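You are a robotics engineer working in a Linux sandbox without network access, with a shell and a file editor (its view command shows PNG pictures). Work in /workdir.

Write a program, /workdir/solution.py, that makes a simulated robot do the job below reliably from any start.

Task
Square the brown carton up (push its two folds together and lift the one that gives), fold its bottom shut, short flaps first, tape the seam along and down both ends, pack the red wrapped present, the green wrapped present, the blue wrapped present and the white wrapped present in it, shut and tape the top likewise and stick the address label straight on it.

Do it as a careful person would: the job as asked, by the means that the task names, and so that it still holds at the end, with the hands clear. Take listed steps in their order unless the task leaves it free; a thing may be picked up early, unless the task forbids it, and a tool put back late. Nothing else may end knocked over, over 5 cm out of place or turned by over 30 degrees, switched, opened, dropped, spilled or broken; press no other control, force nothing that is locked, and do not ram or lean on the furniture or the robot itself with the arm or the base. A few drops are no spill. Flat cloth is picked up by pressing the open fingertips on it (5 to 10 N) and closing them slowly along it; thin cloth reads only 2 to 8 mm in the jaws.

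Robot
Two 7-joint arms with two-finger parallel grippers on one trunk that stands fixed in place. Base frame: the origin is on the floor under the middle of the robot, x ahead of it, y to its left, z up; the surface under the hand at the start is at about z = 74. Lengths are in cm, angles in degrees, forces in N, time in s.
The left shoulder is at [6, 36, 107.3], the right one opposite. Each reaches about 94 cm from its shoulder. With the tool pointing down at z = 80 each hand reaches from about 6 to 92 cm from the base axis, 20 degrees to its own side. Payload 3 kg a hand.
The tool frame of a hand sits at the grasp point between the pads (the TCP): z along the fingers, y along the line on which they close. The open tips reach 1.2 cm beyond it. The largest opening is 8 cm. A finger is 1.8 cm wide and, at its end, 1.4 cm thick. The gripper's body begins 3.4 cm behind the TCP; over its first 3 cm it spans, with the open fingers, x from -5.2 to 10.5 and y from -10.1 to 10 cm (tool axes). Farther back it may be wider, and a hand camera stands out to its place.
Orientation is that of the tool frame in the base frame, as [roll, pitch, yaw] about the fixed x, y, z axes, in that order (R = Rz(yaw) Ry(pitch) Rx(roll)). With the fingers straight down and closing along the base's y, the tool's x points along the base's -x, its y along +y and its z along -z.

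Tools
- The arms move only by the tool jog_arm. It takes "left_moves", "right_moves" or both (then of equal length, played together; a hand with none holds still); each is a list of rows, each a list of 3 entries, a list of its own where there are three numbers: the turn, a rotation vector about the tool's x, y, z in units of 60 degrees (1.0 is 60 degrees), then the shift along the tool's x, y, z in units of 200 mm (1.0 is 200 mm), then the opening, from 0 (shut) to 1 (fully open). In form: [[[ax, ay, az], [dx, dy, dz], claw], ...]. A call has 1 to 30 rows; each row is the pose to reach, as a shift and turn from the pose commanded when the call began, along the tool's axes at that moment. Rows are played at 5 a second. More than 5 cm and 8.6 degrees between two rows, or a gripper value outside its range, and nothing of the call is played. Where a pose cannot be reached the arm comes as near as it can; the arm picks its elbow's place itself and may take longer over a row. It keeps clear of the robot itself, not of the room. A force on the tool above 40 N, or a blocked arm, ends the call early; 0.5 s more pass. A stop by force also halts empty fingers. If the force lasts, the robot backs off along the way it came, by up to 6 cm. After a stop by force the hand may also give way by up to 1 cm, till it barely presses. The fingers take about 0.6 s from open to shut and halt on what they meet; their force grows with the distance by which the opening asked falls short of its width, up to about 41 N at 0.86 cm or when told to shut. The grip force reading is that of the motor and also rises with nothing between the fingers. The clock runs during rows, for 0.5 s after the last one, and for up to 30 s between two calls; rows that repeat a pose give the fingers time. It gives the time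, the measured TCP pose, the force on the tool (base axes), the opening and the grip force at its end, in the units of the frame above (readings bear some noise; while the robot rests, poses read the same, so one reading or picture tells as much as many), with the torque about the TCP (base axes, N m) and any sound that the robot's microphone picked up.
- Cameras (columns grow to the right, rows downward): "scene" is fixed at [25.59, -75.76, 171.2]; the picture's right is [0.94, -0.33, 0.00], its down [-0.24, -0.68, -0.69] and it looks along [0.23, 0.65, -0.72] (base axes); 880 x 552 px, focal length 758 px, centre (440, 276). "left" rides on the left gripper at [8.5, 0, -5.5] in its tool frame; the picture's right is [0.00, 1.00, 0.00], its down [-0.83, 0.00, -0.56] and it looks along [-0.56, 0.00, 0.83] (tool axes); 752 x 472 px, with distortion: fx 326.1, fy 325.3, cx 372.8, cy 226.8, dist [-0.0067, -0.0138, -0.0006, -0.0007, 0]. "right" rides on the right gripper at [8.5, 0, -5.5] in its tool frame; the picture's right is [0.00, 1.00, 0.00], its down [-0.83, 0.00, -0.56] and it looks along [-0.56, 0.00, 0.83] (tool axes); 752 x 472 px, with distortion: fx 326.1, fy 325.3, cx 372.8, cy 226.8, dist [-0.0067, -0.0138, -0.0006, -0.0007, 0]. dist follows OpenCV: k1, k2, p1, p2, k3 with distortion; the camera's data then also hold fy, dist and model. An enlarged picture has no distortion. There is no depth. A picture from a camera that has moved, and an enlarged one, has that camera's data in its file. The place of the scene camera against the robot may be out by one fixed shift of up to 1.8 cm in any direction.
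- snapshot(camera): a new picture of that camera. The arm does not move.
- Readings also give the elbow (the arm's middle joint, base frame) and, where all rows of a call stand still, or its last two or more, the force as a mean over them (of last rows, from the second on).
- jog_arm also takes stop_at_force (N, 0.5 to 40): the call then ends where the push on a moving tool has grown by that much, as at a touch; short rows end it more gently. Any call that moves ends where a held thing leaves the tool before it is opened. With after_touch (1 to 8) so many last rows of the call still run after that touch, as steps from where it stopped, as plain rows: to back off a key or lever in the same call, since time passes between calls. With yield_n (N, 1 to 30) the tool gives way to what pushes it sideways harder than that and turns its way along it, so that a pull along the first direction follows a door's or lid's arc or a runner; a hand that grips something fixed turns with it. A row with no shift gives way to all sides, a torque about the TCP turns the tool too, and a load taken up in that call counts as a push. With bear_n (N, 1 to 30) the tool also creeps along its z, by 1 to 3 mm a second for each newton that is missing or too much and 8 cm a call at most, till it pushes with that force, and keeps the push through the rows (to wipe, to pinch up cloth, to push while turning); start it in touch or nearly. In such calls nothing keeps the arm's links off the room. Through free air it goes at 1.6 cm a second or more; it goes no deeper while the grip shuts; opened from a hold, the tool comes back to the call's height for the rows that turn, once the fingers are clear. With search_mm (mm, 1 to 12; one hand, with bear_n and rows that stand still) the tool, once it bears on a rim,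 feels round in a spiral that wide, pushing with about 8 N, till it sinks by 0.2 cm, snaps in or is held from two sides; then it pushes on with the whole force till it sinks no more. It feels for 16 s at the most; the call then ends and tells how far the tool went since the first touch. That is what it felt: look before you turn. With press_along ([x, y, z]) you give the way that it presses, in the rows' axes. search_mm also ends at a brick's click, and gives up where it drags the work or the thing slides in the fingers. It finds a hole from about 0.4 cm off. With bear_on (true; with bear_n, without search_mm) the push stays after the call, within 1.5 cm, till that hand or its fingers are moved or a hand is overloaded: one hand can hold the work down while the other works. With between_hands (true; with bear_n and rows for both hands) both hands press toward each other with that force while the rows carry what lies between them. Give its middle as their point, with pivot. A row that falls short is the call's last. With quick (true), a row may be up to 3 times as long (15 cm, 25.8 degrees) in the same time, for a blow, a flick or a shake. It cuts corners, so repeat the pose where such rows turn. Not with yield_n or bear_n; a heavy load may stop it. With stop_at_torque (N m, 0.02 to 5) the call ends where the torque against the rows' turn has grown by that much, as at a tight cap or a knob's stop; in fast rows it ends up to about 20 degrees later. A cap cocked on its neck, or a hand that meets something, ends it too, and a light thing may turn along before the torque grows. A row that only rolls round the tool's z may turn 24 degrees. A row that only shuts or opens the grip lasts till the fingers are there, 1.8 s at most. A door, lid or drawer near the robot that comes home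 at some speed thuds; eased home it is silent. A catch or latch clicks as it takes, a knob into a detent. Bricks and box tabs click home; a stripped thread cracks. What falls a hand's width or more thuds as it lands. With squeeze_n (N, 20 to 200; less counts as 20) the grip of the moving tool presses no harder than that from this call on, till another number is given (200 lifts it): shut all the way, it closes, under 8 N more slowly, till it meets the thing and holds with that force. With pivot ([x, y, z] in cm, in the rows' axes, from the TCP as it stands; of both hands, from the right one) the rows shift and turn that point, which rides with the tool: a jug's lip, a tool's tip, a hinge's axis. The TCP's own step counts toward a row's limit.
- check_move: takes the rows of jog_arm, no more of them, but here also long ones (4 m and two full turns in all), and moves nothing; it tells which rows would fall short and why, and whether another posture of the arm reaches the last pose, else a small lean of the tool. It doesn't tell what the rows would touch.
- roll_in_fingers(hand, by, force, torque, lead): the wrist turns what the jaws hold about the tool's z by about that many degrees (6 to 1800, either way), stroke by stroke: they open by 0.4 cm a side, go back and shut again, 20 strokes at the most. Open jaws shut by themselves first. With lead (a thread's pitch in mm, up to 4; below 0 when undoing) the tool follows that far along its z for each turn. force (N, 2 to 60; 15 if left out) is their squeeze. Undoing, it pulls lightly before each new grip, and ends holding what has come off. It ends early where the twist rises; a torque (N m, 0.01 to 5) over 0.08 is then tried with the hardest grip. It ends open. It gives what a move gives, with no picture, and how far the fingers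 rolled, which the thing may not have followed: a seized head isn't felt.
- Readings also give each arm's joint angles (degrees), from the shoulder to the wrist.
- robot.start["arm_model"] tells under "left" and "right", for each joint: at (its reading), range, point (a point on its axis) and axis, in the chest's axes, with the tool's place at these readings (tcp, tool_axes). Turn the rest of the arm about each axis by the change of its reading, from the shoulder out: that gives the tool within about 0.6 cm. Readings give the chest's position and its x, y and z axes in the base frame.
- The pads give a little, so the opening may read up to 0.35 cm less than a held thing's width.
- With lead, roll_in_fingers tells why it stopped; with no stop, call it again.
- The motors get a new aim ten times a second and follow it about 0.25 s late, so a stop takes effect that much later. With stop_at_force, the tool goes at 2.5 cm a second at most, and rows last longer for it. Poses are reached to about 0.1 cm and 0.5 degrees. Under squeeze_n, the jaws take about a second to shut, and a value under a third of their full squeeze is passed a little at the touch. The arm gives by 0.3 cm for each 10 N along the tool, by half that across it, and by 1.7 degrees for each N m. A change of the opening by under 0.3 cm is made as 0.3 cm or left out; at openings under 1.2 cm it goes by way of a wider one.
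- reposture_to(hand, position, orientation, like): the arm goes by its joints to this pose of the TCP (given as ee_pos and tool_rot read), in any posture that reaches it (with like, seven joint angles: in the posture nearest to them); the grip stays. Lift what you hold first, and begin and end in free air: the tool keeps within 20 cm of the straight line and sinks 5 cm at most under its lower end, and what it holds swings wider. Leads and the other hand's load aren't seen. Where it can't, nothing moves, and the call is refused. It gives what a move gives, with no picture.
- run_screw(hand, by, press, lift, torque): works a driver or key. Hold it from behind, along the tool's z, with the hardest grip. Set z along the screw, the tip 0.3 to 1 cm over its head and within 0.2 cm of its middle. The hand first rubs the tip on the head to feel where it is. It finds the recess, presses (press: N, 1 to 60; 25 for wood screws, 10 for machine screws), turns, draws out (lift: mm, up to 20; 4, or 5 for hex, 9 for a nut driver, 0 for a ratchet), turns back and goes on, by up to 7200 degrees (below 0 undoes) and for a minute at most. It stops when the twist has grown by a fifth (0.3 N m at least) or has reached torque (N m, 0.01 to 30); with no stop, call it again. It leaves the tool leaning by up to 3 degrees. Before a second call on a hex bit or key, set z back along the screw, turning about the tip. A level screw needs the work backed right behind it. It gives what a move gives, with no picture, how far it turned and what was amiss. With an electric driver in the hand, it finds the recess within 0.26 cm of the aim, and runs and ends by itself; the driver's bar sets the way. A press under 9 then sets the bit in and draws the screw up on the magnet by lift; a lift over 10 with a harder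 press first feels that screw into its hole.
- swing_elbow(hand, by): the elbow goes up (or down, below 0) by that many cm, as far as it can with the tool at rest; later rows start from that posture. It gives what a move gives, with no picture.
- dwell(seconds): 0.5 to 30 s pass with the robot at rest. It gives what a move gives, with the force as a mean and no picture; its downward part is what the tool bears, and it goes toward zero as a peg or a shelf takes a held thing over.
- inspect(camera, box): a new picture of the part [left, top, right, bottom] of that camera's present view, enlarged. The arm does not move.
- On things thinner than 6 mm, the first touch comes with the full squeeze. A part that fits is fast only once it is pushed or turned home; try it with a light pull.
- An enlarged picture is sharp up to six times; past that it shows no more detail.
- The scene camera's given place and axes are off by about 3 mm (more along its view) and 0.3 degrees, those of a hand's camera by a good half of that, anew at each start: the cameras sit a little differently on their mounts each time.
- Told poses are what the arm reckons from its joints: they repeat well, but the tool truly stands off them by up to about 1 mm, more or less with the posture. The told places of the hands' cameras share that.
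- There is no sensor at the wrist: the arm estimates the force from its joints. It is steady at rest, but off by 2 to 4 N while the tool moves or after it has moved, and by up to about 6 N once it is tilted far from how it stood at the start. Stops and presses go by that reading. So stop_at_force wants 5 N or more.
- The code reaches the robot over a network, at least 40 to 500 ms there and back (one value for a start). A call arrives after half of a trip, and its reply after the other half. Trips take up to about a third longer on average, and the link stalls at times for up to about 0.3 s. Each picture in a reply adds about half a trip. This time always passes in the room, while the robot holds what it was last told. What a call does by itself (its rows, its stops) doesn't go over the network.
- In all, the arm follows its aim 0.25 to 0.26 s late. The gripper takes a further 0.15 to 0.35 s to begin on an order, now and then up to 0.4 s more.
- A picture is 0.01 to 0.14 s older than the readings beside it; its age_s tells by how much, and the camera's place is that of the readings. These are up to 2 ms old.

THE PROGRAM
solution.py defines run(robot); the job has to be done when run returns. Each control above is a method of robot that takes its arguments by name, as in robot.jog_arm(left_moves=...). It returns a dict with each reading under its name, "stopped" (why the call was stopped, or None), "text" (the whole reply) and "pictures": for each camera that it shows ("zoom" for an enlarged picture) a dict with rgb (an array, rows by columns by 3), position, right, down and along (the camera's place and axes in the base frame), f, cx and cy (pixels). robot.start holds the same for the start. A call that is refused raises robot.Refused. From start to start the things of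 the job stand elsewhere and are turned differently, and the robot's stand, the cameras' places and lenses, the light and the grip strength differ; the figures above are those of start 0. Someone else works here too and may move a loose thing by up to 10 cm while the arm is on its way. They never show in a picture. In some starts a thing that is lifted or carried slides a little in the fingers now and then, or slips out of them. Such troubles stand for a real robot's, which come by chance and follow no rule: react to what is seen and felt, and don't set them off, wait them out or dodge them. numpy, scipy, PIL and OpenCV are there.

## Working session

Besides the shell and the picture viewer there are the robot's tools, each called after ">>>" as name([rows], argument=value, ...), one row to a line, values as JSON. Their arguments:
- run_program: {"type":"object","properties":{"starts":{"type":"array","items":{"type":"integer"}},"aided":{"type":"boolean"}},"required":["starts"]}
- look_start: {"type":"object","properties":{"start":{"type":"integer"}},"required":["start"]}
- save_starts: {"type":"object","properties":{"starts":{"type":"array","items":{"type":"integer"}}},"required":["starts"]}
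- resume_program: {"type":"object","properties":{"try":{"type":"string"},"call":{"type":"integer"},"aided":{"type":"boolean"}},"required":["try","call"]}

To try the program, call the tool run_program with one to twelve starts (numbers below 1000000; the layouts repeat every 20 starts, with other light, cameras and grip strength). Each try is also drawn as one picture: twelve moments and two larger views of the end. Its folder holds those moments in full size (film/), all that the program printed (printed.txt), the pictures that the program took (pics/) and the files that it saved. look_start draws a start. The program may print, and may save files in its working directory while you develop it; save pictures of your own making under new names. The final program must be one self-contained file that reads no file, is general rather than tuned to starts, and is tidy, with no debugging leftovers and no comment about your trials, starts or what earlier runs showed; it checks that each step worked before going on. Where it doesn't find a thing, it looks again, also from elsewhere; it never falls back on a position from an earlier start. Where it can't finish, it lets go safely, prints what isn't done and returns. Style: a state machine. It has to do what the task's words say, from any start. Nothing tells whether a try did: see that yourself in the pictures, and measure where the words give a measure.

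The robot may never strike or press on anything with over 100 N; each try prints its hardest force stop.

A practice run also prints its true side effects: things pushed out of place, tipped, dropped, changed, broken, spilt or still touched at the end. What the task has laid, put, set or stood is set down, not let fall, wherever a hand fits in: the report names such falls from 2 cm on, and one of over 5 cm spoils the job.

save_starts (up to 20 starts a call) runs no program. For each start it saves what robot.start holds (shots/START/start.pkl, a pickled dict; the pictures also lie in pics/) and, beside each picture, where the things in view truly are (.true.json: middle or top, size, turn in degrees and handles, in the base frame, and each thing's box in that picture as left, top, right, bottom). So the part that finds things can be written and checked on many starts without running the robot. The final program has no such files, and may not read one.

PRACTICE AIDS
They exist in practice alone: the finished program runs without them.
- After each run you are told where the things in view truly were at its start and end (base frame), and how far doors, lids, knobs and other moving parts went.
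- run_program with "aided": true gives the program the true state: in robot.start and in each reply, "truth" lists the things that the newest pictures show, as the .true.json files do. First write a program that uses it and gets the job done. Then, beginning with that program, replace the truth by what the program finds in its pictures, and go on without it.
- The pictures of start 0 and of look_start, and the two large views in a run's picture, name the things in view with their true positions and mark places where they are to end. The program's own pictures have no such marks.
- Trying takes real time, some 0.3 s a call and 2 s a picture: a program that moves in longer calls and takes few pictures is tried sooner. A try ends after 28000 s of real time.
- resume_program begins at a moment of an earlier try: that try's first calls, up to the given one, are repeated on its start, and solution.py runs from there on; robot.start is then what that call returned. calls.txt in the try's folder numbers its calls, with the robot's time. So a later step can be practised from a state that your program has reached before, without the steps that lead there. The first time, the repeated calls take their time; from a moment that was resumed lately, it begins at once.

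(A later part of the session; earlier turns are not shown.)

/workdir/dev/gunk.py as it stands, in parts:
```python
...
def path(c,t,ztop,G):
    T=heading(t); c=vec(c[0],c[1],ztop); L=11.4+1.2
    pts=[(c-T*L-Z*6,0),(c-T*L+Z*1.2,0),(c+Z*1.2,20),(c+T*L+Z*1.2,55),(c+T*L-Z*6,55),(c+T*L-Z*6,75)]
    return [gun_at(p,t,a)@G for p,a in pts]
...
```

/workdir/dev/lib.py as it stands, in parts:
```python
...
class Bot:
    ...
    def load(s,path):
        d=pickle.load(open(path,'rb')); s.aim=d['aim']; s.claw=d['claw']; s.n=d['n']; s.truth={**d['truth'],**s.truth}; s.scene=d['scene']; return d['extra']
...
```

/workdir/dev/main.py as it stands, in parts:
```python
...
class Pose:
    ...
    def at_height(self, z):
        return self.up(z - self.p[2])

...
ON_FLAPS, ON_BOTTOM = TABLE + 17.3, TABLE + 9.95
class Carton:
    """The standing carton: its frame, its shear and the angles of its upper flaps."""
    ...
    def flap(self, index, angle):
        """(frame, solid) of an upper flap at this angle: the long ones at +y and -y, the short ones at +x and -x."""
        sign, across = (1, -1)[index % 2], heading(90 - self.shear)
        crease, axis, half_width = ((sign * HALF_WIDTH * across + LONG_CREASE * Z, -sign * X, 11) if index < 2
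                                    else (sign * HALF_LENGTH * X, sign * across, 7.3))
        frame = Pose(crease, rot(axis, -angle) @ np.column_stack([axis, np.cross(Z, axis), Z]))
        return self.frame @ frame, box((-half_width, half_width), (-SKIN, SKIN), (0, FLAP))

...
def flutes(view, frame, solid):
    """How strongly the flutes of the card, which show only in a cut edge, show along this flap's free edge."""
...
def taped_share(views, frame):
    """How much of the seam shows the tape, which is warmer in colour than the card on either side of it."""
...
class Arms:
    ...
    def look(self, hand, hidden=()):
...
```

```bash
cd /workdir; for s in 172 177 179; do echo "=== $s"; sed -n '/DROP gun/,/^>tape/p' runs/065_start$s/brief.txt | grep -v "^>\|TROUBLE.*had to be" | cut -c1-200 | sed 's/the force on the tool passed its limit at//; s/(the readings are from after the stop).*//'; done; sed -n 1573p runs/065_start161/main_used.py; grep "^#34[3-7]" runs/065_start161/log.txt | cut -c1-150
```

```text
=== 172
DROP gun at K [-14.8,-13.9,26.1] o 3.14
TROUBLE #442 tape stopped in row 5 (right hand): the held thing left the tool
 #453 fallen [71.0,-11.2,76.9] x[-0.5,-0.86,0.07] z[-0.07,-0.03,-1.0] true ([71.1, -11.3, 76.7], -121.0, 176) [449, 451, 453] 2s
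 #469 fallen [71.8,-22.4,77.3] x[-0.39,-0.92,0.05] z[0.02,-0.06,-1.0] true ([71.7, -22.4, 76.9], -114.0, 180) [465, 467, 469] 2s
 #485 fallen [63.3,-34.1,76.7] x[-0.38,-0.93,0.0] z[-0.03,0.01,-1.0] true ([63.3, -34.5, 76.7], -114.0, 176) [481, 483, 485] 2s
 #489 fallen [63.2,-34.6,77.2] x[-0.38,-0.92,0.12] z[-0.02,-0.12,-0.99] true ([63.3, -34.5, 76.7], -114.0, 176) [481, 483, 485, 489] 0s
TROUBLE #491 fetch_gun the hand met the tape gun too early
 #502 fallen [63.5,-34.2,76.7] x[-0.39,-0.91,0.11] z[-0.02,-0.11,-0.99] true ([63.4, -34.3, 76.7], -114.0, 176) [498, 500, 502] 2s
#506 ['pull_gun:1572', 'fetch_gun:1550'] stopped in row 3 (right hand):  40 N 
TROUBLE #506 fetch_gun stopped in row 3 (right hand):  40 N 
 #517 fallen [64.1,-33.8,76.8] x[-0.39,-0.92,0.08] z[-0.02,-0.07,-1.0] true ([64.1, -33.9, 76.7], -114.0, 176) [513, 515, 517] 2s
 #534 fallen [55.7,-45.2,76.9] x[-0.4,-0.91,0.09] z[-0.04,-0.09,-1.0] true ([55.7, -45.3, 76.7], -114.0, 176) [530, 532, 534] 2s
 #538 fallen [55.8,-45.1,76.7] x[-0.38,-0.92,0.12] z[0.03,-0.14,-0.99] true ([55.7, -45.3, 76.7], -114.0, 176) [530, 532, 534, 538] 0s
END #549 t1241 real2601 elbow43/53 margin(6, 'rJ4#115') done8
=== 177
DROP gun at K [-17.1,-22.9,18.7] o 0.0
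TROUBLE #368 tape stopped in row 14 (right hand): the held thing left the tool
 #381 fallen [39.5,-34.8,76.7] x[0.97,-0.24,-0.02] z[0.01,-0.04,1.0] true ([39.4, -34.7, 76.9], -14.0, 0) [377, 379, 381] 2s
#384 ['pull_gun:1571', 'fetch_gun:1550'] stopped in row 20 (right hand):  40 N 
TROUBLE #384 fetch_gun stopped in row 20 (right hand):  40 N 
 #397 fallen [39.6,-34.8,76.8] x[0.97,-0.24,-0.02] z[0.02,0.0,1.0] true ([39.4, -34.7, 76.9], -14.0, 0) [393, 395, 397] 2s
#401 ['pull_gun:1572', 'fetch_gun:1550'] r[-6,-1,24]
#402 ['pull_gun:1573', 'fetch_gun:1550'] r[-1,2,22]
 #414 fallen [41.7,-40.6,76.7] x[0.97,-0.24,0.01] z[-0.01,0.01,1.0] true ([41.6, -40.5, 76.9], -14.0, 0) [410, 412, 414] 2s
 #418 carton [48.5,-14.8,20.5] z84 sh-2 L[91,92] S[90,90] m0.88 | err [0.1,-0.0,0.0] 0.5 th87 [90,90,90,90]
 #422 carton [48.5,-14.8,20.6] z84 sh-2 L[92,93] S[90,90] m0.88 | err [0.1,-0.0,0.0] 0.6 th87 [90,90,90,90]
 #426 carton [48.6,-15.1,21.5] z84 sh1 L[94,93] S[90,90] m0.96 | err [0.1,-0.3,0.0] 1.5 th87 [90,90,90,90]
 #439 find_label_on_lid  [46.2,-11.5,21.1] err[-0.3,-0.0,0.1] z84.5 tilt0
 #450 find_label_on_lid  [46.2,-11.5,21.1] err[-0.3,-0.0,0.1] z84.5 tilt0
END #451 t922 real2062 elbow41/58 margin(0, 'lJ4#148') done10
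=== 179
DROP gun at K [-14.8,-13.2,25.7] o 2.88
TROUBLE #353 tape stopped in row 3 (right hand): the held thing left the tool
 #366 fallen [34.5,-16.9,77.0] x[0.74,-0.68,-0.01] z[-0.01,-0.02,1.0] true ([34.4, -17.1, 76.9], -42.0, 0) [362, 364, 366] 2s
#369 ['pull_gun:1571', 'fetch_gun:1550'] stopped in row 21 (right hand):  40 N 
TROUBLE #369 fetch_gun stopped in row 21 (right hand):  40 N 
 #380 fallen [34.3,-17.0,77.2] x[0.74,-0.68,0.0] z[0.03,0.03,1.0] true ([34.4, -17.1, 76.9], -42.0, 0) [376, 378, 380] 2s
#383 ['pull_gun:1571', 'fetch_gun:1550'] r[-7,2,18]
#384 ['pull_gun:1572', 'fetch_gun:1550'] r[-4,1,22]
#385 ['pull_gun:1573', 'fetch_gun:1550'] r[-6,6,23]
 #397 fallen [43.7,-28.7,76.9] x[0.73,-0.68,0.02] z[0.01,0.05,1.0] true ([43.5, -28.9, 76.9], -43.0, 0) [393, 395, 397] 2s
 #413 fallen [52.7,-40.8,77.1] x[0.72,-0.69,0.04] z[-0.03,0.03,1.0] true ([52.4, -40.9, 76.9], -44.0, 0) [409, 411, 413] 2s
 #417 carton [49.5,4.0,1.8] z84 sh-3 L[90,88] S[87,90] m0.92 | err [-0.1,0.4,0.0] -0.2 th87 [90,90,90,90]
 #420 carton [49.4,4.0,1.8] z84 sh-3 L[90,87] S[86,90] m0.92 | err [-0.1,0.4,0.0] -0.2 th87 [90,90,90,90]
 #424 carton [49.4,4.2,1.3] z84 sh-2 L[90,87] S[85,90] m0.99 | err [-0.2,0.7,0.0] -0.7 th87 [90,90,90,90]
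 #437 find_label_on_lid  [48.9,7.5,2.0] err[0.0,0.1,-0.0] z84.5 tilt0
 #448 find_label_on_lid  [48.9,7.5,2.0] err[0.0,0.1,0.0] z84.5 tilt0
END #449 t947 real2138 elbow45/54 margin(1, 'rJ4#102') done10
        arms.move(right=arms.aim[RIGHT].moved(way), step=0.5, stop_at_force=20)
#343 t722  come_over:1558 pull_gun:1570 | r[54.3,-34.7,93.5] F[2,0,1] o0.0 g33 q[-1,1,3,140,1,39,1]
#344 t726  pull_gun:1571 fetch_gun:1550 | r[54.3,-34.7,85.9] F[2,0,1] o0.0 g33 q[-1,11,2,141,0,28,2] stopped in row 21 (right hand): the force on the 
#345 t728  pull_gun:1572 fetch_gun:1550 | r[54.4,-34.7,85.9] F[-1,0,17] o0.0 g33 q[-1,11,2,141,0,28,2]
#346 t730  pull_gun:1573 fetch_gun:1550 | r[55.5,-36.5,85.9] F[0,0,3] o0.0 g0 q[-2,13,2,139,0,29,-1] stopped in row 6 (right hand): the force on the t
#347 t733  let_go:1977 | r[55.4,-36.5,91.8] F[2,-1,-1] o0.0 g0 q[-3,5,2,138,1,37,-1]
```

```bash
cd /workdir; grep "^#48[6-9]\|^#49[0-2]\|^#53[5-9]\|^#54" runs/065_start172/log.txt | cut -c1-170; sed -n '/^GUN_/p' src/p3*.py; for s in 162 165 166; do echo "=== $s"; sed -n '/DROP gun/,/^>tape/p' runs/065_start$s/brief.txt | grep -v "^>\|TROUBLE.*had to be\|carton \[\|label" | cut -c1-200 | sed 's/the force on the tool passed its limit at//; s/(the readings are from after the stop).*//'; done
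```

```text
#54 t123  views_across:1272 measure:1280 | l[47.7,5.0,119.3] F[0,1,0] o7.98 g0 q[0,-10,34,109,5,79,-32] | r[47.7,-18.6,119.2] F[-1,0,-2] o7.97 g0 q[18,-20,4,122,1,78,-44]
#486 t1073  come_over:1557 lay_gun_back:1578 | r[68.6,-26.5,102.0] F[-1,0,-1] o5.98 g0 q[-24,15,29,114,30,45,-84]
#487 t1078  come_over:1558 lay_gun_back:1578 | r[68.6,-26.5,92.7] F[0,0,0] o5.98 g0 q[-24,24,31,117,29,34,-88]
#488 t1082  come_over:1558 lay_gun_back:1578 | r[68.6,-26.5,83.9] F[0,0,0] o5.98 g0 q[-23,35,30,116,28,24,-92]
#489 snapshot right lay_gun_back:1579 fetch_gun:1548
#490 t1084  grip_gun:1494 lay_gun_back:1580 | r[68.9,-25.2,81.2] F[0,0,-2] o5.98 g0 q[-13,37,22,115,22,19,-84]
#491 t1086  grip_gun:1495 lay_gun_back:1580 | r[69.4,-24.3,78.7] F[-1,-1,-1] o5.98 g0 q[-11,41,21,113,20,17,-83] stopped in row 8 (right hand): the force on the tool chan
#492 t1089  let_go:1977 | r[68.3,-26.4,84.2] F[0,0,-3] o5.98 g0 q[-16,32,23,118,22,21,-84]
#535 t1197  come_over:1557 lay_gun_back:1578 | r[62.9,-33.2,102.0] F[0,-1,-1] o6.01 g0 q[-2,8,6,116,-6,59,-59]
#536 t1201  come_over:1558 lay_gun_back:1578 | r[62.9,-33.2,92.9] F[-1,-1,2] o6.01 g0 q[-2,16,6,120,-8,48,-57]
#537 t1206  come_over:1558 lay_gun_back:1578 | r[63.0,-33.2,84.0] F[-1,0,0] o6.01 g0 q[-1,25,4,121,-11,37,-54]
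#538 snapshot right lay_gun_back:1579 fetch_gun:1548
#539 t1207  grip_gun:1494 lay_gun_back:1580 | r[62.3,-32.8,81.1] F[0,0,-1] o6.01 g0 q[3,27,1,124,-18,28,-48]
#540 t1210  grip_gun:1495 lay_gun_back:1580 | r[62.4,-33.6,76.2] F[-1,-1,-1] o6.01 g0 q[3,34,-1,122,-20,24,-47]
#541 t1211  grip_gun:1497 lay_gun_back:1580 | r[62.4,-33.6,75.7] F[0,0,-1] o6.01 g0 q[3,35,-1,122,-20,23,-47]
#542 t1214  grip_gun:1498 lay_gun_back:1580 | r[62.5,-33.6,75.7] F[-1,0,-1] o2.21 g18 q[3,35,0,122,-20,24,-47]
#543 t1219  lay_gun_back:1587 fetch_gun:1548 | r[55.8,-45.1,106.0] F[-1,1,-5] o2.2 g21 q[-12,-6,2,128,0,59,-77]
#544 t1222  lay_gun_back:1588 fetch_gun:1548 | r[55.0,-46.4,106.0] F[0,0,-5] o2.2 g22 q[-15,-7,3,129,0,58,-26]
#545 t1227  lay_gun_back:1589 fetch_gun:1548 | r[52.5,-48.8,105.8] F[0,0,-5] o2.2 g22 q[-6,-20,-10,151,30,24,-55]
#546 t1232  lay_gun_back:1591 fetch_gun:1548 | r[43.1,-51.2,82.3] F[-1,-1,-1] o2.2 g21 q[-4,8,-13,157,33,10,-64]
#547 t1235  lay_gun_back:1593 fetch_gun:1548 | r[42.7,-51.2,77.2] F[1,-1,2] o2.2 g22 q[-2,19,-14,153,30,9,-59]
#548 t1237  lay_gun_back:1594 fetch_gun:1548 | r[42.6,-51.2,77.2] F[0,0,-2] o6.01 g0 q[-2,19,-14,153,30,10,-59]
#549 t1241  lay_gun_back:1596 fetch_gun:1548 | r[55.0,-46.3,101.9] F[-1,-1,-1] o7.99 g0 q[11,-5,-23,132,-2,52,-10]
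GUN_Z = TABLE + 2.9
GUN_HUB = drum(3.6, 0.87, 3.63, (2.45,))
GUN_HANDLE = box((-15.3, -2.4), (-2.87, -0.69), (-1.55, 1.55))
GUN_ROLL = drum(3.6, 0.87, 5.4, (-2.9, 2.6))
GUN_NOSE = box((7.5, 15.4), (-6.4, -1.5), (-2.9, 2.6))
GUN_PLATE = np.array([(x, y, -2.75) for x, y in ((-3.6, -2.9), (-3.6, 2.45), (6.5, 2.35), (15, -4.9), (14.3, -6))])
GUN_ROLLER, GUN_TAIL = vec(14.15, -5.15, 0), vec(-15.3, -1.77, 0)
=== 162
DROP gun at K [-9.2,-21.9,23.7] o 3.58
TROUBLE #400 tape stopped in row 10 (right hand): the held thing left the tool
 #412 fallen [52.9,-21.6,76.3] x[0.92,-0.38,0.08] z[0.06,-0.07,-1.0] true ([52.7, -21.5, 76.7], -23.0, 176) [408, 410, 412] 2s
 #428 fallen [59.7,-34.1,76.5] x[0.92,-0.4,0.07] z[0.04,-0.08,-1.0] true ([59.7, -34.1, 76.7], -23.0, 176) [424, 426, 428] 2s
 #432 fallen [59.6,-34.1,76.5] x[0.92,-0.4,0.07] z[0.02,-0.12,-0.99] true ([59.7, -34.1, 76.7], -23.0, 176) [424, 426, 428, 432] 0s
#437 ['lay_gun_back:1587', 'fetch_gun:1548'] stopped in row 21 (right hand): the held thing left the tool; the commanded pose is now the measured one
TROUBLE #437 fetch_gun stopped in row 21 (right hand): the held thing left the tool
 #446 fallen [58.1,-28.4,76.3] x[0.88,-0.48,0.06] z[0.04,-0.05,-1.0] true ([57.9, -28.3, 76.7], -29.0, 176) [442, 444, 446] 2s
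 #450 fallen [58.1,-27.7,77.3] x[0.84,-0.52,0.14] z[0.09,-0.13,-0.99] true ([58.1, -27.5, 76.7], -30.0, 175) [442, 444, 446, 450] 0s
 #470 fallen [62.8,-35.0,76.6] x[0.98,0.18,-0.0] z[0.0,0.0,1.0] true ([62.7, -35.2, 76.9], 10.0, 0) [466, 468, 470] 2s
END #505 t1215 real2642 elbow47/59 margin(9, 'lJ5#483') done10
=== 165
DROP gun at K [-12.3,-15.3,25.2] o 3.82
TROUBLE #359 tape stopped in row 7 (right hand): the held thing left the tool
#360 ['let_go:1977'] r[-2,3,20]
#361 ['let_go:1977'] r[-1,3,19]
 #370 fallen [53.0,-39.3,76.8] x[0.95,-0.32,-0.01] z[-0.01,-0.04,1.0] true ([52.8, -39.3, 76.9], -18.0, 0) [366, 368, 370] 2s
 #387 fallen [54.5,-44.8,76.8] x[0.95,-0.32,-0.03] z[0.0,-0.09,1.0] true ([54.3, -44.9, 76.9], -19.0, 0) [383, 385, 387] 2s
END #422 t871 real2024 elbow38/54 margin(2, 'lJ6#75') done10
=== 166
DROP gun at K [-13.1,-15.6,25.6] o 3.89
TROUBLE #391 tape stopped in row 7 (right hand): the held thing left the tool
 #402 fallen [56.7,-36.6,82.3] x[-0.01,-0.97,-0.26] z[1.0,-0.01,-0.0] true ([56.9, -35.9, 81.5], -90.0, 90) [398, 400, 402] 2s
 #419 fallen [64.3,-36.1,82.1] x[-0.02,-0.9,-0.43] z[0.98,0.06,-0.17] true ([64.9, -35.7, 81.7], -90.0, 90) [415, 417, 419] 2s
 #435 fallen [63.3,-38.3,76.8] x[-0.05,-1.0,0.02] z[0.0,0.02,1.0] true ([63.1, -38.0, 76.9], -93.0, 0) [431, 433, 435] 2s
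 #451 fallen [68.0,-46.8,76.9] x[-0.04,-1.0,0.01] z[-0.02,0.01,1.0] true ([67.8, -46.4, 76.9], -93.0, 0) [447, 449, 451] 2s
 #455 fallen [68.0,-46.8,76.9] x[-0.04,-1.0,0.01] z[-0.02,0.01,1.0] true ([67.8, -46.4, 76.9], -93.0, 0) [447, 449, 451, 455] 0s
 #475 fallen [58.5,-45.8,77.0] x[0.9,0.44,0.02] z[-0.02,-0.02,1.0] true ([58.2, -45.9, 76.9], 26.0, 0) [471, 473, 475] 2s
END #510 t1170 real2496 elbow37/54 margin(11, 'lJ4#192') done10
```

```bash
cd /workdir; for s in 166 173 179 176; do echo "=== $s"; grep -B4 -A3 "TROUBLE.*\(long\|turn_over\)\|out of reach" runs/065_start$s/brief.txt | cut -c1-190 | sed 's/the force on the tool passed its limit at//; s/(the readings are from after the stop).*//'; done
```

```text
=== 166
 #54 carton [52.7,-15.0,90.7] z91 sh3 L[0,2] S[63,63] m0.91 | err [0.3,-0.2,0.0] -0.3 th88 [0,0,61,61]
>fold_long_flaps #54 t120 
 #62 carton [51.8,-14.8,18.4] z91 sh4 L[-2,1] S[63,60] m0.87 | err [0.2,0.1,0.0] 0.4 th87 [0,0,61,61]
#68 gap 2.1 box-f2
TROUBLE #73 fold_long_flaps the left long flap did not follow
>look_again #77 t173 
 #81 carton [53.7,-19.8,16.1] z91 sh3 L[36,56] S[64,62] m0.77 | err [0.2,-0.0,0.0] 0.1 th88 [36,52,88,89]
>hold_flaps_shut #81 t179 
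--
>tape #92 t205 
>check_taped #123 t283 
 #127 carton [54.0,-20.2,19.2] z91 sh3 L[90,90] S[89,90] m0.90 | err [0.2,0.0,0.0] 0.2 th88 [90,90,90,90]
>turn_over #127 t292 
TROUBLE #130 turn_over a hand met something beside the carton
>look_again #134 t312 
 #137 carton [54.0,-20.2,19.3] z91 sh3 L[91,90] S[87,90] m0.91 | err [0.2,0.0,0.0] 0.3 th88 [90,90,90,90]
>turn_over #137 t315 
TROUBLE #140 turn_over a hand met something beside the carton
>look_again #144 t336 
 #147 carton [54.0,-20.2,19.3] z91 sh3 L[93,89] S[87,90] m0.92 | err [0.2,0.0,0.0] 0.3 th88 [90,90,90,90]
>turn_over #147 t340 
=== 173
 #283 carton [53.9,7.0,89.9] z84 sh-3 L[-5,-6] S[62,60] m0.83 | err [0.3,0.1,0.0] -0.1 th87 [-6,-4,60,60]
>fold_long_flaps #283 t567 
 #291 carton [53.3,6.4,3.9] z84 sh-2 L[-4,-5] S[63,60] m0.79 | err [0.1,0.2,0.0] 0.9 th87 [-6,-4,60,60]
#297 gap 2.1 box-f1
TROUBLE #302 fold_long_flaps the left long flap did not follow
>look_again #306 t619 
 #309 carton [53.7,6.3,1.5] z84 sh-2 L[16,40] S[63,59] m0.78 | err [0.1,0.2,0.0] 0.5 th87 [16,39,88,88]
>fold_long_flaps #309 t621 
=== 179
>turn_over #117 t258 
#121 ['turn_over:1709'] r[7,-18,-2]
#125 ['turn_over:1715'] l[-4,15,12] r[4,-19,4]
 #130 carton [47.6,-6.1,23.2] z91 sh0 L[88,89] S[88,83] m0.83 | err [-0.0,0.4,7.4] 0.2 th87 [90,90,90,90]
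TROUBLE #130 turn_over the carton was not turned over
>look_again #130 t292 
 #133 carton [47.9,-6.1,24.3] z84 sh-1 L[4,4] S[3,-2] m0.90 | err [0.3,0.3,0.0] 1.3 th87 [1,1,-1,1]
>open_long_flaps #133 t295 
=== 176
#397 ['grip_gun:1498', 'take_gun:1512'] armgap -1.6 j7-fore
>tape #398 t935 
DROP gun at K [0.9,-25.3,15.8] o 0.0
TROUBLE #400 tape stopped in row 7 (right hand): the held thing left the tool
#401 ['let_go:1977'] left hand out of reach, approached as far as the arm can:row 2 (row 2: the arm would meet the other arm; short by 3.0 cm and 0.0 degrees) armgap 2.3 j7-upper
>look_again #403 t947 
>fetch_gun #403 t947 
 #412 fallen [58.9,-45.0,76.5] x[0.99,0.15,0.02] z[-0.02,0.02,1.0] true ([58.7, -45.0, 76.9], 9.0, 0) [408, 410, 412] 2s
```

```bash
cd /workdir; grep "^#6[3-9] \|^#7[0-3] \|^#12[89] \|^#130 \|^#140 \|^#150 " runs/065_start166/log.txt | cut -c1-215; echo; grep "^#29[5-9] \|^#30[0-2] " runs/065_start173/log.txt | cut -c1-215; echo;  grep "^#39[0-9] \|^#40[0-2] " runs/065_start176/log.txt | cut -c1-215; tail -5 runs/065_start176/brief.txt | cut -c1-200
```

```text
#63 t139  fold_long_flaps:1458 | l[50.6,-10.6,103.5] F[0,-1,0] o7.97 g0 q[27,20,22,99,-9,63,-20] | r[57.2,-21.8,104.2] F[-2,2,-1] o0.0 g21 q[10,3,-5,121,35,68,-120]
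#64 t140  fold_long_flaps:1460 | l[50.6,-10.6,98.5] F[-1,-1,1] o7.97 g0 q[27,23,22,102,-10,57,-19]
#65 t143  fold_long_flaps:1461 | l[50.6,-10.6,91.7] F[-2,-1,8] o8.0 g1 q[25,26,22,111,-10,38,-20]
#66 t145  fold_long_flaps:1462 | r[57.1,-21.6,101.0] F[-2,0,-1] o0.0 g21 q[13,3,-3,125,25,58,-113]
#67 t146  fold_long_flaps:1463 | r[57.1,-21.7,100.6] F[-7,0,17] o0.0 g22 q[13,3,-3,125,25,57,-113]
#68 t149  fold_long_flaps:1465 | r[55.7,-17.4,98.4] F[1,0,6] o0.0 g22 q[12,7,-1,125,41,61,-123]
#69 t151  fold_long_flaps:1466 | l[50.0,-9.0,103.5] F[1,0,1] o7.97 g0 q[21,14,25,110,-3,51,-24]
#70 t153  fold_long_flaps:1468 | l[46.3,-7.2,100.8] F[0,-1,1] o0.0 g20 q[18,5,28,129,12,29,-36]
#71 t155  fold_long_flaps:1469 | l[46.3,-7.2,100.2] F[-3,0,11] o0.0 g20 q[18,6,28,129,13,28,-36]
#72 t158  fold_long_flaps:1470 | r[55.0,-15.3,93.3] F[-3,0,11] o0.0 g21 q[6,18,1,123,59,70,-139]
#73 t163  fold_long_flaps:1471 | l[48.6,-14.2,95.1] F[-2,0,6] o0.0 g20 q[-4,36,59,128,25,-13,-62] stopped in row 23 (left hand): the force on the tool changed by as much as was asked; the commanded pose now lies on 
#128 t296  turn_over:1705 | l[49.7,-7.7,99.5] F[-1,-1,1] o7.97 g0 q[24,10,16,131,134,42,-154] | r[58.5,-32.8,99.6] F[-2,1,1] o8.0 g0 q[-5,28,-13,105,58,108,-144]
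#129 t298  turn_over:1707 | l[50.4,-10.0,90.5] F[-1,-2,1] o7.97 g0 q[28,25,12,125,139,47,-164] | r[57.7,-30.4,90.5] F[-4,2,1] o8.0 g0 q[-4,36,-11,107,59,100,-151]
#130 t300  turn_over:1708 | l[50.5,-10.0,87.8] F[-2,-2,1] o7.97 g0 q[28,28,12,124,140,49,-167] | r[57.7,-30.3,88.1] F[-3,2,2] o8.0 g0 q[-4,38,-10,106,59,99,-153] stopped in row 7 (right hand): the force on the tool 
#140 t325  turn_over:1708 | l[50.4,-10.3,87.5] F[-1,0,1] o7.97 g0 q[25,29,15,124,140,48,-168] | r[57.6,-30.4,87.6] F[-4,2,4] o8.0 g0 q[-2,39,-13,106,60,100,-153] stopped in row 8 (right hand): the force on the tool 
#150 t350  turn_over:1708 | l[50.6,-10.2,85.5] F[-1,-2,2] o7.97 g0 q[23,32,16,123,140,49,-170] | r[57.5,-30.5,85.5] F[-3,1,0] o8.0 g0 q[-1,42,-14,104,60,100,-155]

#295 t590  fold_long_flaps:1462 | r[56.6,-2.3,93.4] F[1,-2,-1] o0.0 g28 q[42,18,-12,119,35,39,-89]
#296 t592  fold_long_flaps:1463 | r[56.6,-2.3,93.0] F[-2,-4,14] o0.0 g28 q[42,18,-11,120,36,39,-90]
#297 t595  fold_long_flaps:1465 | r[56.2,2.9,90.8] F[0,-1,3] o0.0 g28 q[35,23,-2,116,58,36,-107]
#298 t597  fold_long_flaps:1466 | l[52.6,12.4,96.2] F[1,0,-2] o8.0 g0 q[5,3,20,134,10,40,-68]
#299 t599  fold_long_flaps:1468 | l[49.8,15.3,93.5] F[1,2,1] o4.53 g0 q[4,0,18,144,35,32,-93]
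#300 t600  fold_long_flaps:1469 | l[49.8,15.3,92.9] F[-7,0,11] o0.47 g5 q[5,0,18,144,36,32,-94]
#301 t604  fold_long_flaps:1470 | r[56.0,5.3,85.8] F[0,-2,12] o0.0 g28 q[26,33,6,113,86,45,-136]
#302 t609  fold_long_flaps:1471 | l[50.4,7.8,87.6] F[-2,1,5] o0.0 g1 q[1,16,25,136,83,34,-137] stopped in row 23 (left hand): the force on the tool changed by as much as was asked; the commanded pose now lies on the

#390 t918  hold_flaps_shut:1485 | l[40.9,-28.7,86.0] F[1,-2,10] o4.77 g0 q[63,48,3,77,-20,57,104]
#391 snapshot right hold_flaps_shut:1486
#392 t923  take_gun:1504 | r[53.9,-48.1,92.9] F[1,-1,1] o8.0 g0 q[14,4,-28,138,3,39,-34]
#393 snapshot right take_gun:1505
#394 t926  grip_gun:1494 take_gun:1512 | r[55.9,-47.4,82.4] F[-1,0,-1] o5.98 g0 q[15,24,-26,130,11,36,-37] armgap 0.1 j7-fore
#395 t929  grip_gun:1495 take_gun:1512 | r[55.3,-47.5,77.4] F[1,0,1] o5.98 g0 q[12,30,-22,129,15,30,-39] armgap -1.5 j7-fore
#396 t930  grip_gun:1497 take_gun:1512 | r[55.2,-47.6,76.9] F[1,1,0] o5.98 g0 q[11,31,-21,129,15,30,-40] armgap -1.6 j7-fore
#397 t932  grip_gun:1498 take_gun:1512 | r[55.2,-47.6,76.9] F[2,-1,0] o2.2 g24 q[11,31,-21,129,15,30,-40] armgap -1.6 j7-fore
#398 t935  take_gun:1513 | r[58.8,-50.4,85.2] F[0,0,-4] o2.2 g24 q[-17,54,-11,75,30,111,-45]
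#399 t938  carry_gun:1641 run_tape:1657 roller[15.05,-28.73,-5.74]FK[-1,-2,1]M[-0.1,-0.05,-0.35] | r[59.0,-46.3,90.8] F[0,-2,1] o3.19 g0 q[-15,51,-10,74,33,120,-30]
#400 t940  carry_gun:1641 run_tape:1657 roller[15.05,-28.72,-5.74]FK[-1,-2,1]M[-0.08,-0.06,-0.39] | r[59.0,-46.3,90.8] F[0,-2,1] o0.0 g18 q[-15,51,-10,74,33,120,-30]
#401 t942  let_go:1977 | l[40.2,-29.1,88.4] F[2,0,2] o4.87 g1 q[63,46,3,77,-20,59,104] left hand out of reach, approached as far as the arm can:row 2 (row 2: the arm would meet the other arm; short by 3.0 cm and 0.0
#402 t945  let_go:1977 roller[16.34,-34.11,-3.53]FK[-2,2,0]M[-0.22,0.01,-0.3] | r[62.6,-50.5,93.0] F[-2,1,0] o0.0 g19 q[-22,63,-6,49,33,131,-23]
>stick_label #470 t1117 
 #478 find_label_on_lid  [44.9,-22.8,28.8] err[-0.0,0.2,-0.2] z84.5 tilt0
 #489 find_label_on_lid  [44.8,-22.8,28.8] err[-0.1,0.2,-0.2] z84.5 tilt0
>park #489 t1161 
END #490 t1166 real2551 elbow41/54 margin(5, 'lJ4#322') done10
```

```bash
cd /workdir/dev; cat data.py | head -40; cat > /tmp/a.py <<'EOF'
import sys,glob,pickle,re; sys.path.insert(0,'/workdir/dev')
from main import *
from data import look
for run in sorted(glob.glob('/workdir/runs/06[5]_*')):
    fs=sorted(glob.glob(run+'/fit_*.pkl'),key=lambda f:int(f[:-4].split('_')[-1])); o=[run[-8:]]
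    for i,f in enumerate(fs):
        d=pickle.load(open(f,'rb'))
        if len(d['guesses'])==2:
            for ff in (fs[i-1],f):
                e=pickle.load(open(ff,'rb')); views=[look(run,n) for n in e['looks']]; F=e['got'].frame
                up=Carton(F.at_height(ON_BOTTOM),-2)
                o.append('| tape %.2f fl '%taped_share(views,F.at_height(ON_FLAPS))+' '.join('%.2f'%max(sum(flutes(v,*up.flap(k,a)) for v in views) for a in np.arange(-12,13,1.5)) for k in range(4)))
            break
    print(*o,flush=True)
EOF
python3 /tmp/a.py
```

```text
import glob, json, re, numpy as np, cam
def things(path):
    try: T=json.load(open(path.replace('.png','.true.json')))['things']
    except FileNotFoundError: return {}
    return {t['name']+(str(t['size'][0]) if t['name']=='wrapped present' else ''):t for t in T}
def survey():
    out=[]
    for d in sorted(glob.glob('/workdir/runs/04[123]_*')):
        n=int(d.split('start')[1])
        if n==21: continue
        ps=sorted(glob.glob(d+'/pics/*.png')); T={}
        for p in ps+glob.glob(f'/workdir/shots/{n%20}/pics/*.png'): T={**things(p),**T}
        out.append((n,[p for p in ps if not p.split('/')[-1].startswith('000')],T))
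    return sorted(out,key=lambda o:o[0]%20)
GUN={20:(58.5,-38.0,10),41:(55.8,-45.9,26),22:(60.8,-35.4,10),23:(69.9,-32.0,-6),25:(60.9,-42.9,13),26:(57.2,-46.2,25),28:(47.6,-45.4,9),30:(63.5,-43.0,10),31:(55.4,-42.8,5),33:(54.6,-33.0,29),34:(59.6,-40.8,-9),35:(50.7,-34.9,6),37:(42.6,-40.3,12),38:(53.5,-38.0,10)}
import main as M, cv2
def grow(s,m): c=s.mean(0); return s+m*np.sign(s-c)
CAMP=M.Pose([8.5,0,-5.5],np.column_stack([[0,1,0],[-0.8268,0,-0.5625],[-0.5625,0,0.8268]]))
def view(path,opening=8):
    c=cam.load(path); T=M.Pose(c['position'],np.column_stack([c['right'],c['down'],c['along']]))@CAMP.inv()
    v=M.View(c,[T@grow(s,0.25) for s in M.hand_solids(opening)[:3]]); v.tool=T; v.path=path; return v
def draw(v,solids,col=(0,255,0),im=None):
    if im is None:
        c=cam.load(v.path); im=cv2.undistort(c['rgb'],*cam.KD(c))[...,::-1].copy(); im[~v.seen]//=2
    for s in solids: cv2.polylines(im,[cv2.convexHull(np.int32(np.clip(v.project(s),-3000,3000)*8))],True,col,1,cv2.LINE_AA,3)
    return im
def sheet(ims,cols,w,path='/workdir/view/m.png'):
    ims=[cv2.resize(i,(w,w*i.shape[0]//i.shape[1]),interpolation=cv2.INTER_AREA) for i in ims]
    ims+= [ims[0]*0]*(-len(ims)%cols)
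    cv2.imwrite(path,np.vstack([np.hstack(ims[i:i+cols]) for i in range(0,len(ims),cols)]))
Q=[]
def spy():
    s0,f0=M.spot,M.fit
    def s(*a,**k): r=s0(*a,**k); Q.append('s%.2f'%r[1]); return r
    def f(*a,**k): r=f0(*a,**k); Q.append('m%.2f'%r[1]); return r
    c0=M.climb
    def c(*a,**k): r=c0(*a,**k); Q.append('c%.2f'%r[1]) if abs(r[1])<3 else 0; return r
    M.spot,M.fit,M.climb=s,f,c
def q(): r='['+' '.join(Q)+']'; Q.clear(); return r
def views(ps):
start161 | tape 1.00 fl 0.02 0.01 -0.00 0.00 | tape 0.57 fl 0.49 0.34 0.08 0.36
start162 | tape 1.00 fl 0.02 0.02 -0.00 0.00 | tape 0.57 fl 0.35 0.48 0.11 0.58
start164 | tape 1.00 fl 0.02 0.02 0.00 0.00 | tape 0.48 fl 0.45 0.47 0.20 0.50
start165 | tape 1.00 fl 0.02 0.02 0.00 0.00 | tape 0.43 fl 0.34 0.39 0.04 0.44
start166 | tape 1.00 fl 0.02 0.02 -0.00 0.00 | tape 1.00 fl 0.02 0.02 -0.00 0.00
start168 | tape 1.00 fl 0.02 0.01 -0.00 0.00 | tape 0.67 fl 0.33 0.32 0.09 0.48
start169 | tape 1.00 fl 0.02 0.02 -0.00 0.00 | tape 0.48 fl 0.37 0.32 0.11 0.53
start172 | tape 1.00 fl 0.02 0.02 0.00 0.00 | tape 0.33 fl 0.14 0.10 0.12 0.24
start173 | tape 1.00 fl 0.02 0.02 -0.00 0.00 | tape 0.43 fl 0.34 0.29 0.12 0.68
start176 | tape 1.00 fl 0.02 0.02 0.01 0.00 | tape 0.48 fl 0.42 0.43 0.16 0.55
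start177 | tape 1.00 fl 0.02 0.02 0.01 0.00 | tape 0.48 fl 0.45 0.31 0.08 0.38
start179 | tape 1.00 fl 0.02 0.02 0.00 0.00 | tape 0.29 fl 0.30 0.38 0.10 0.42
```

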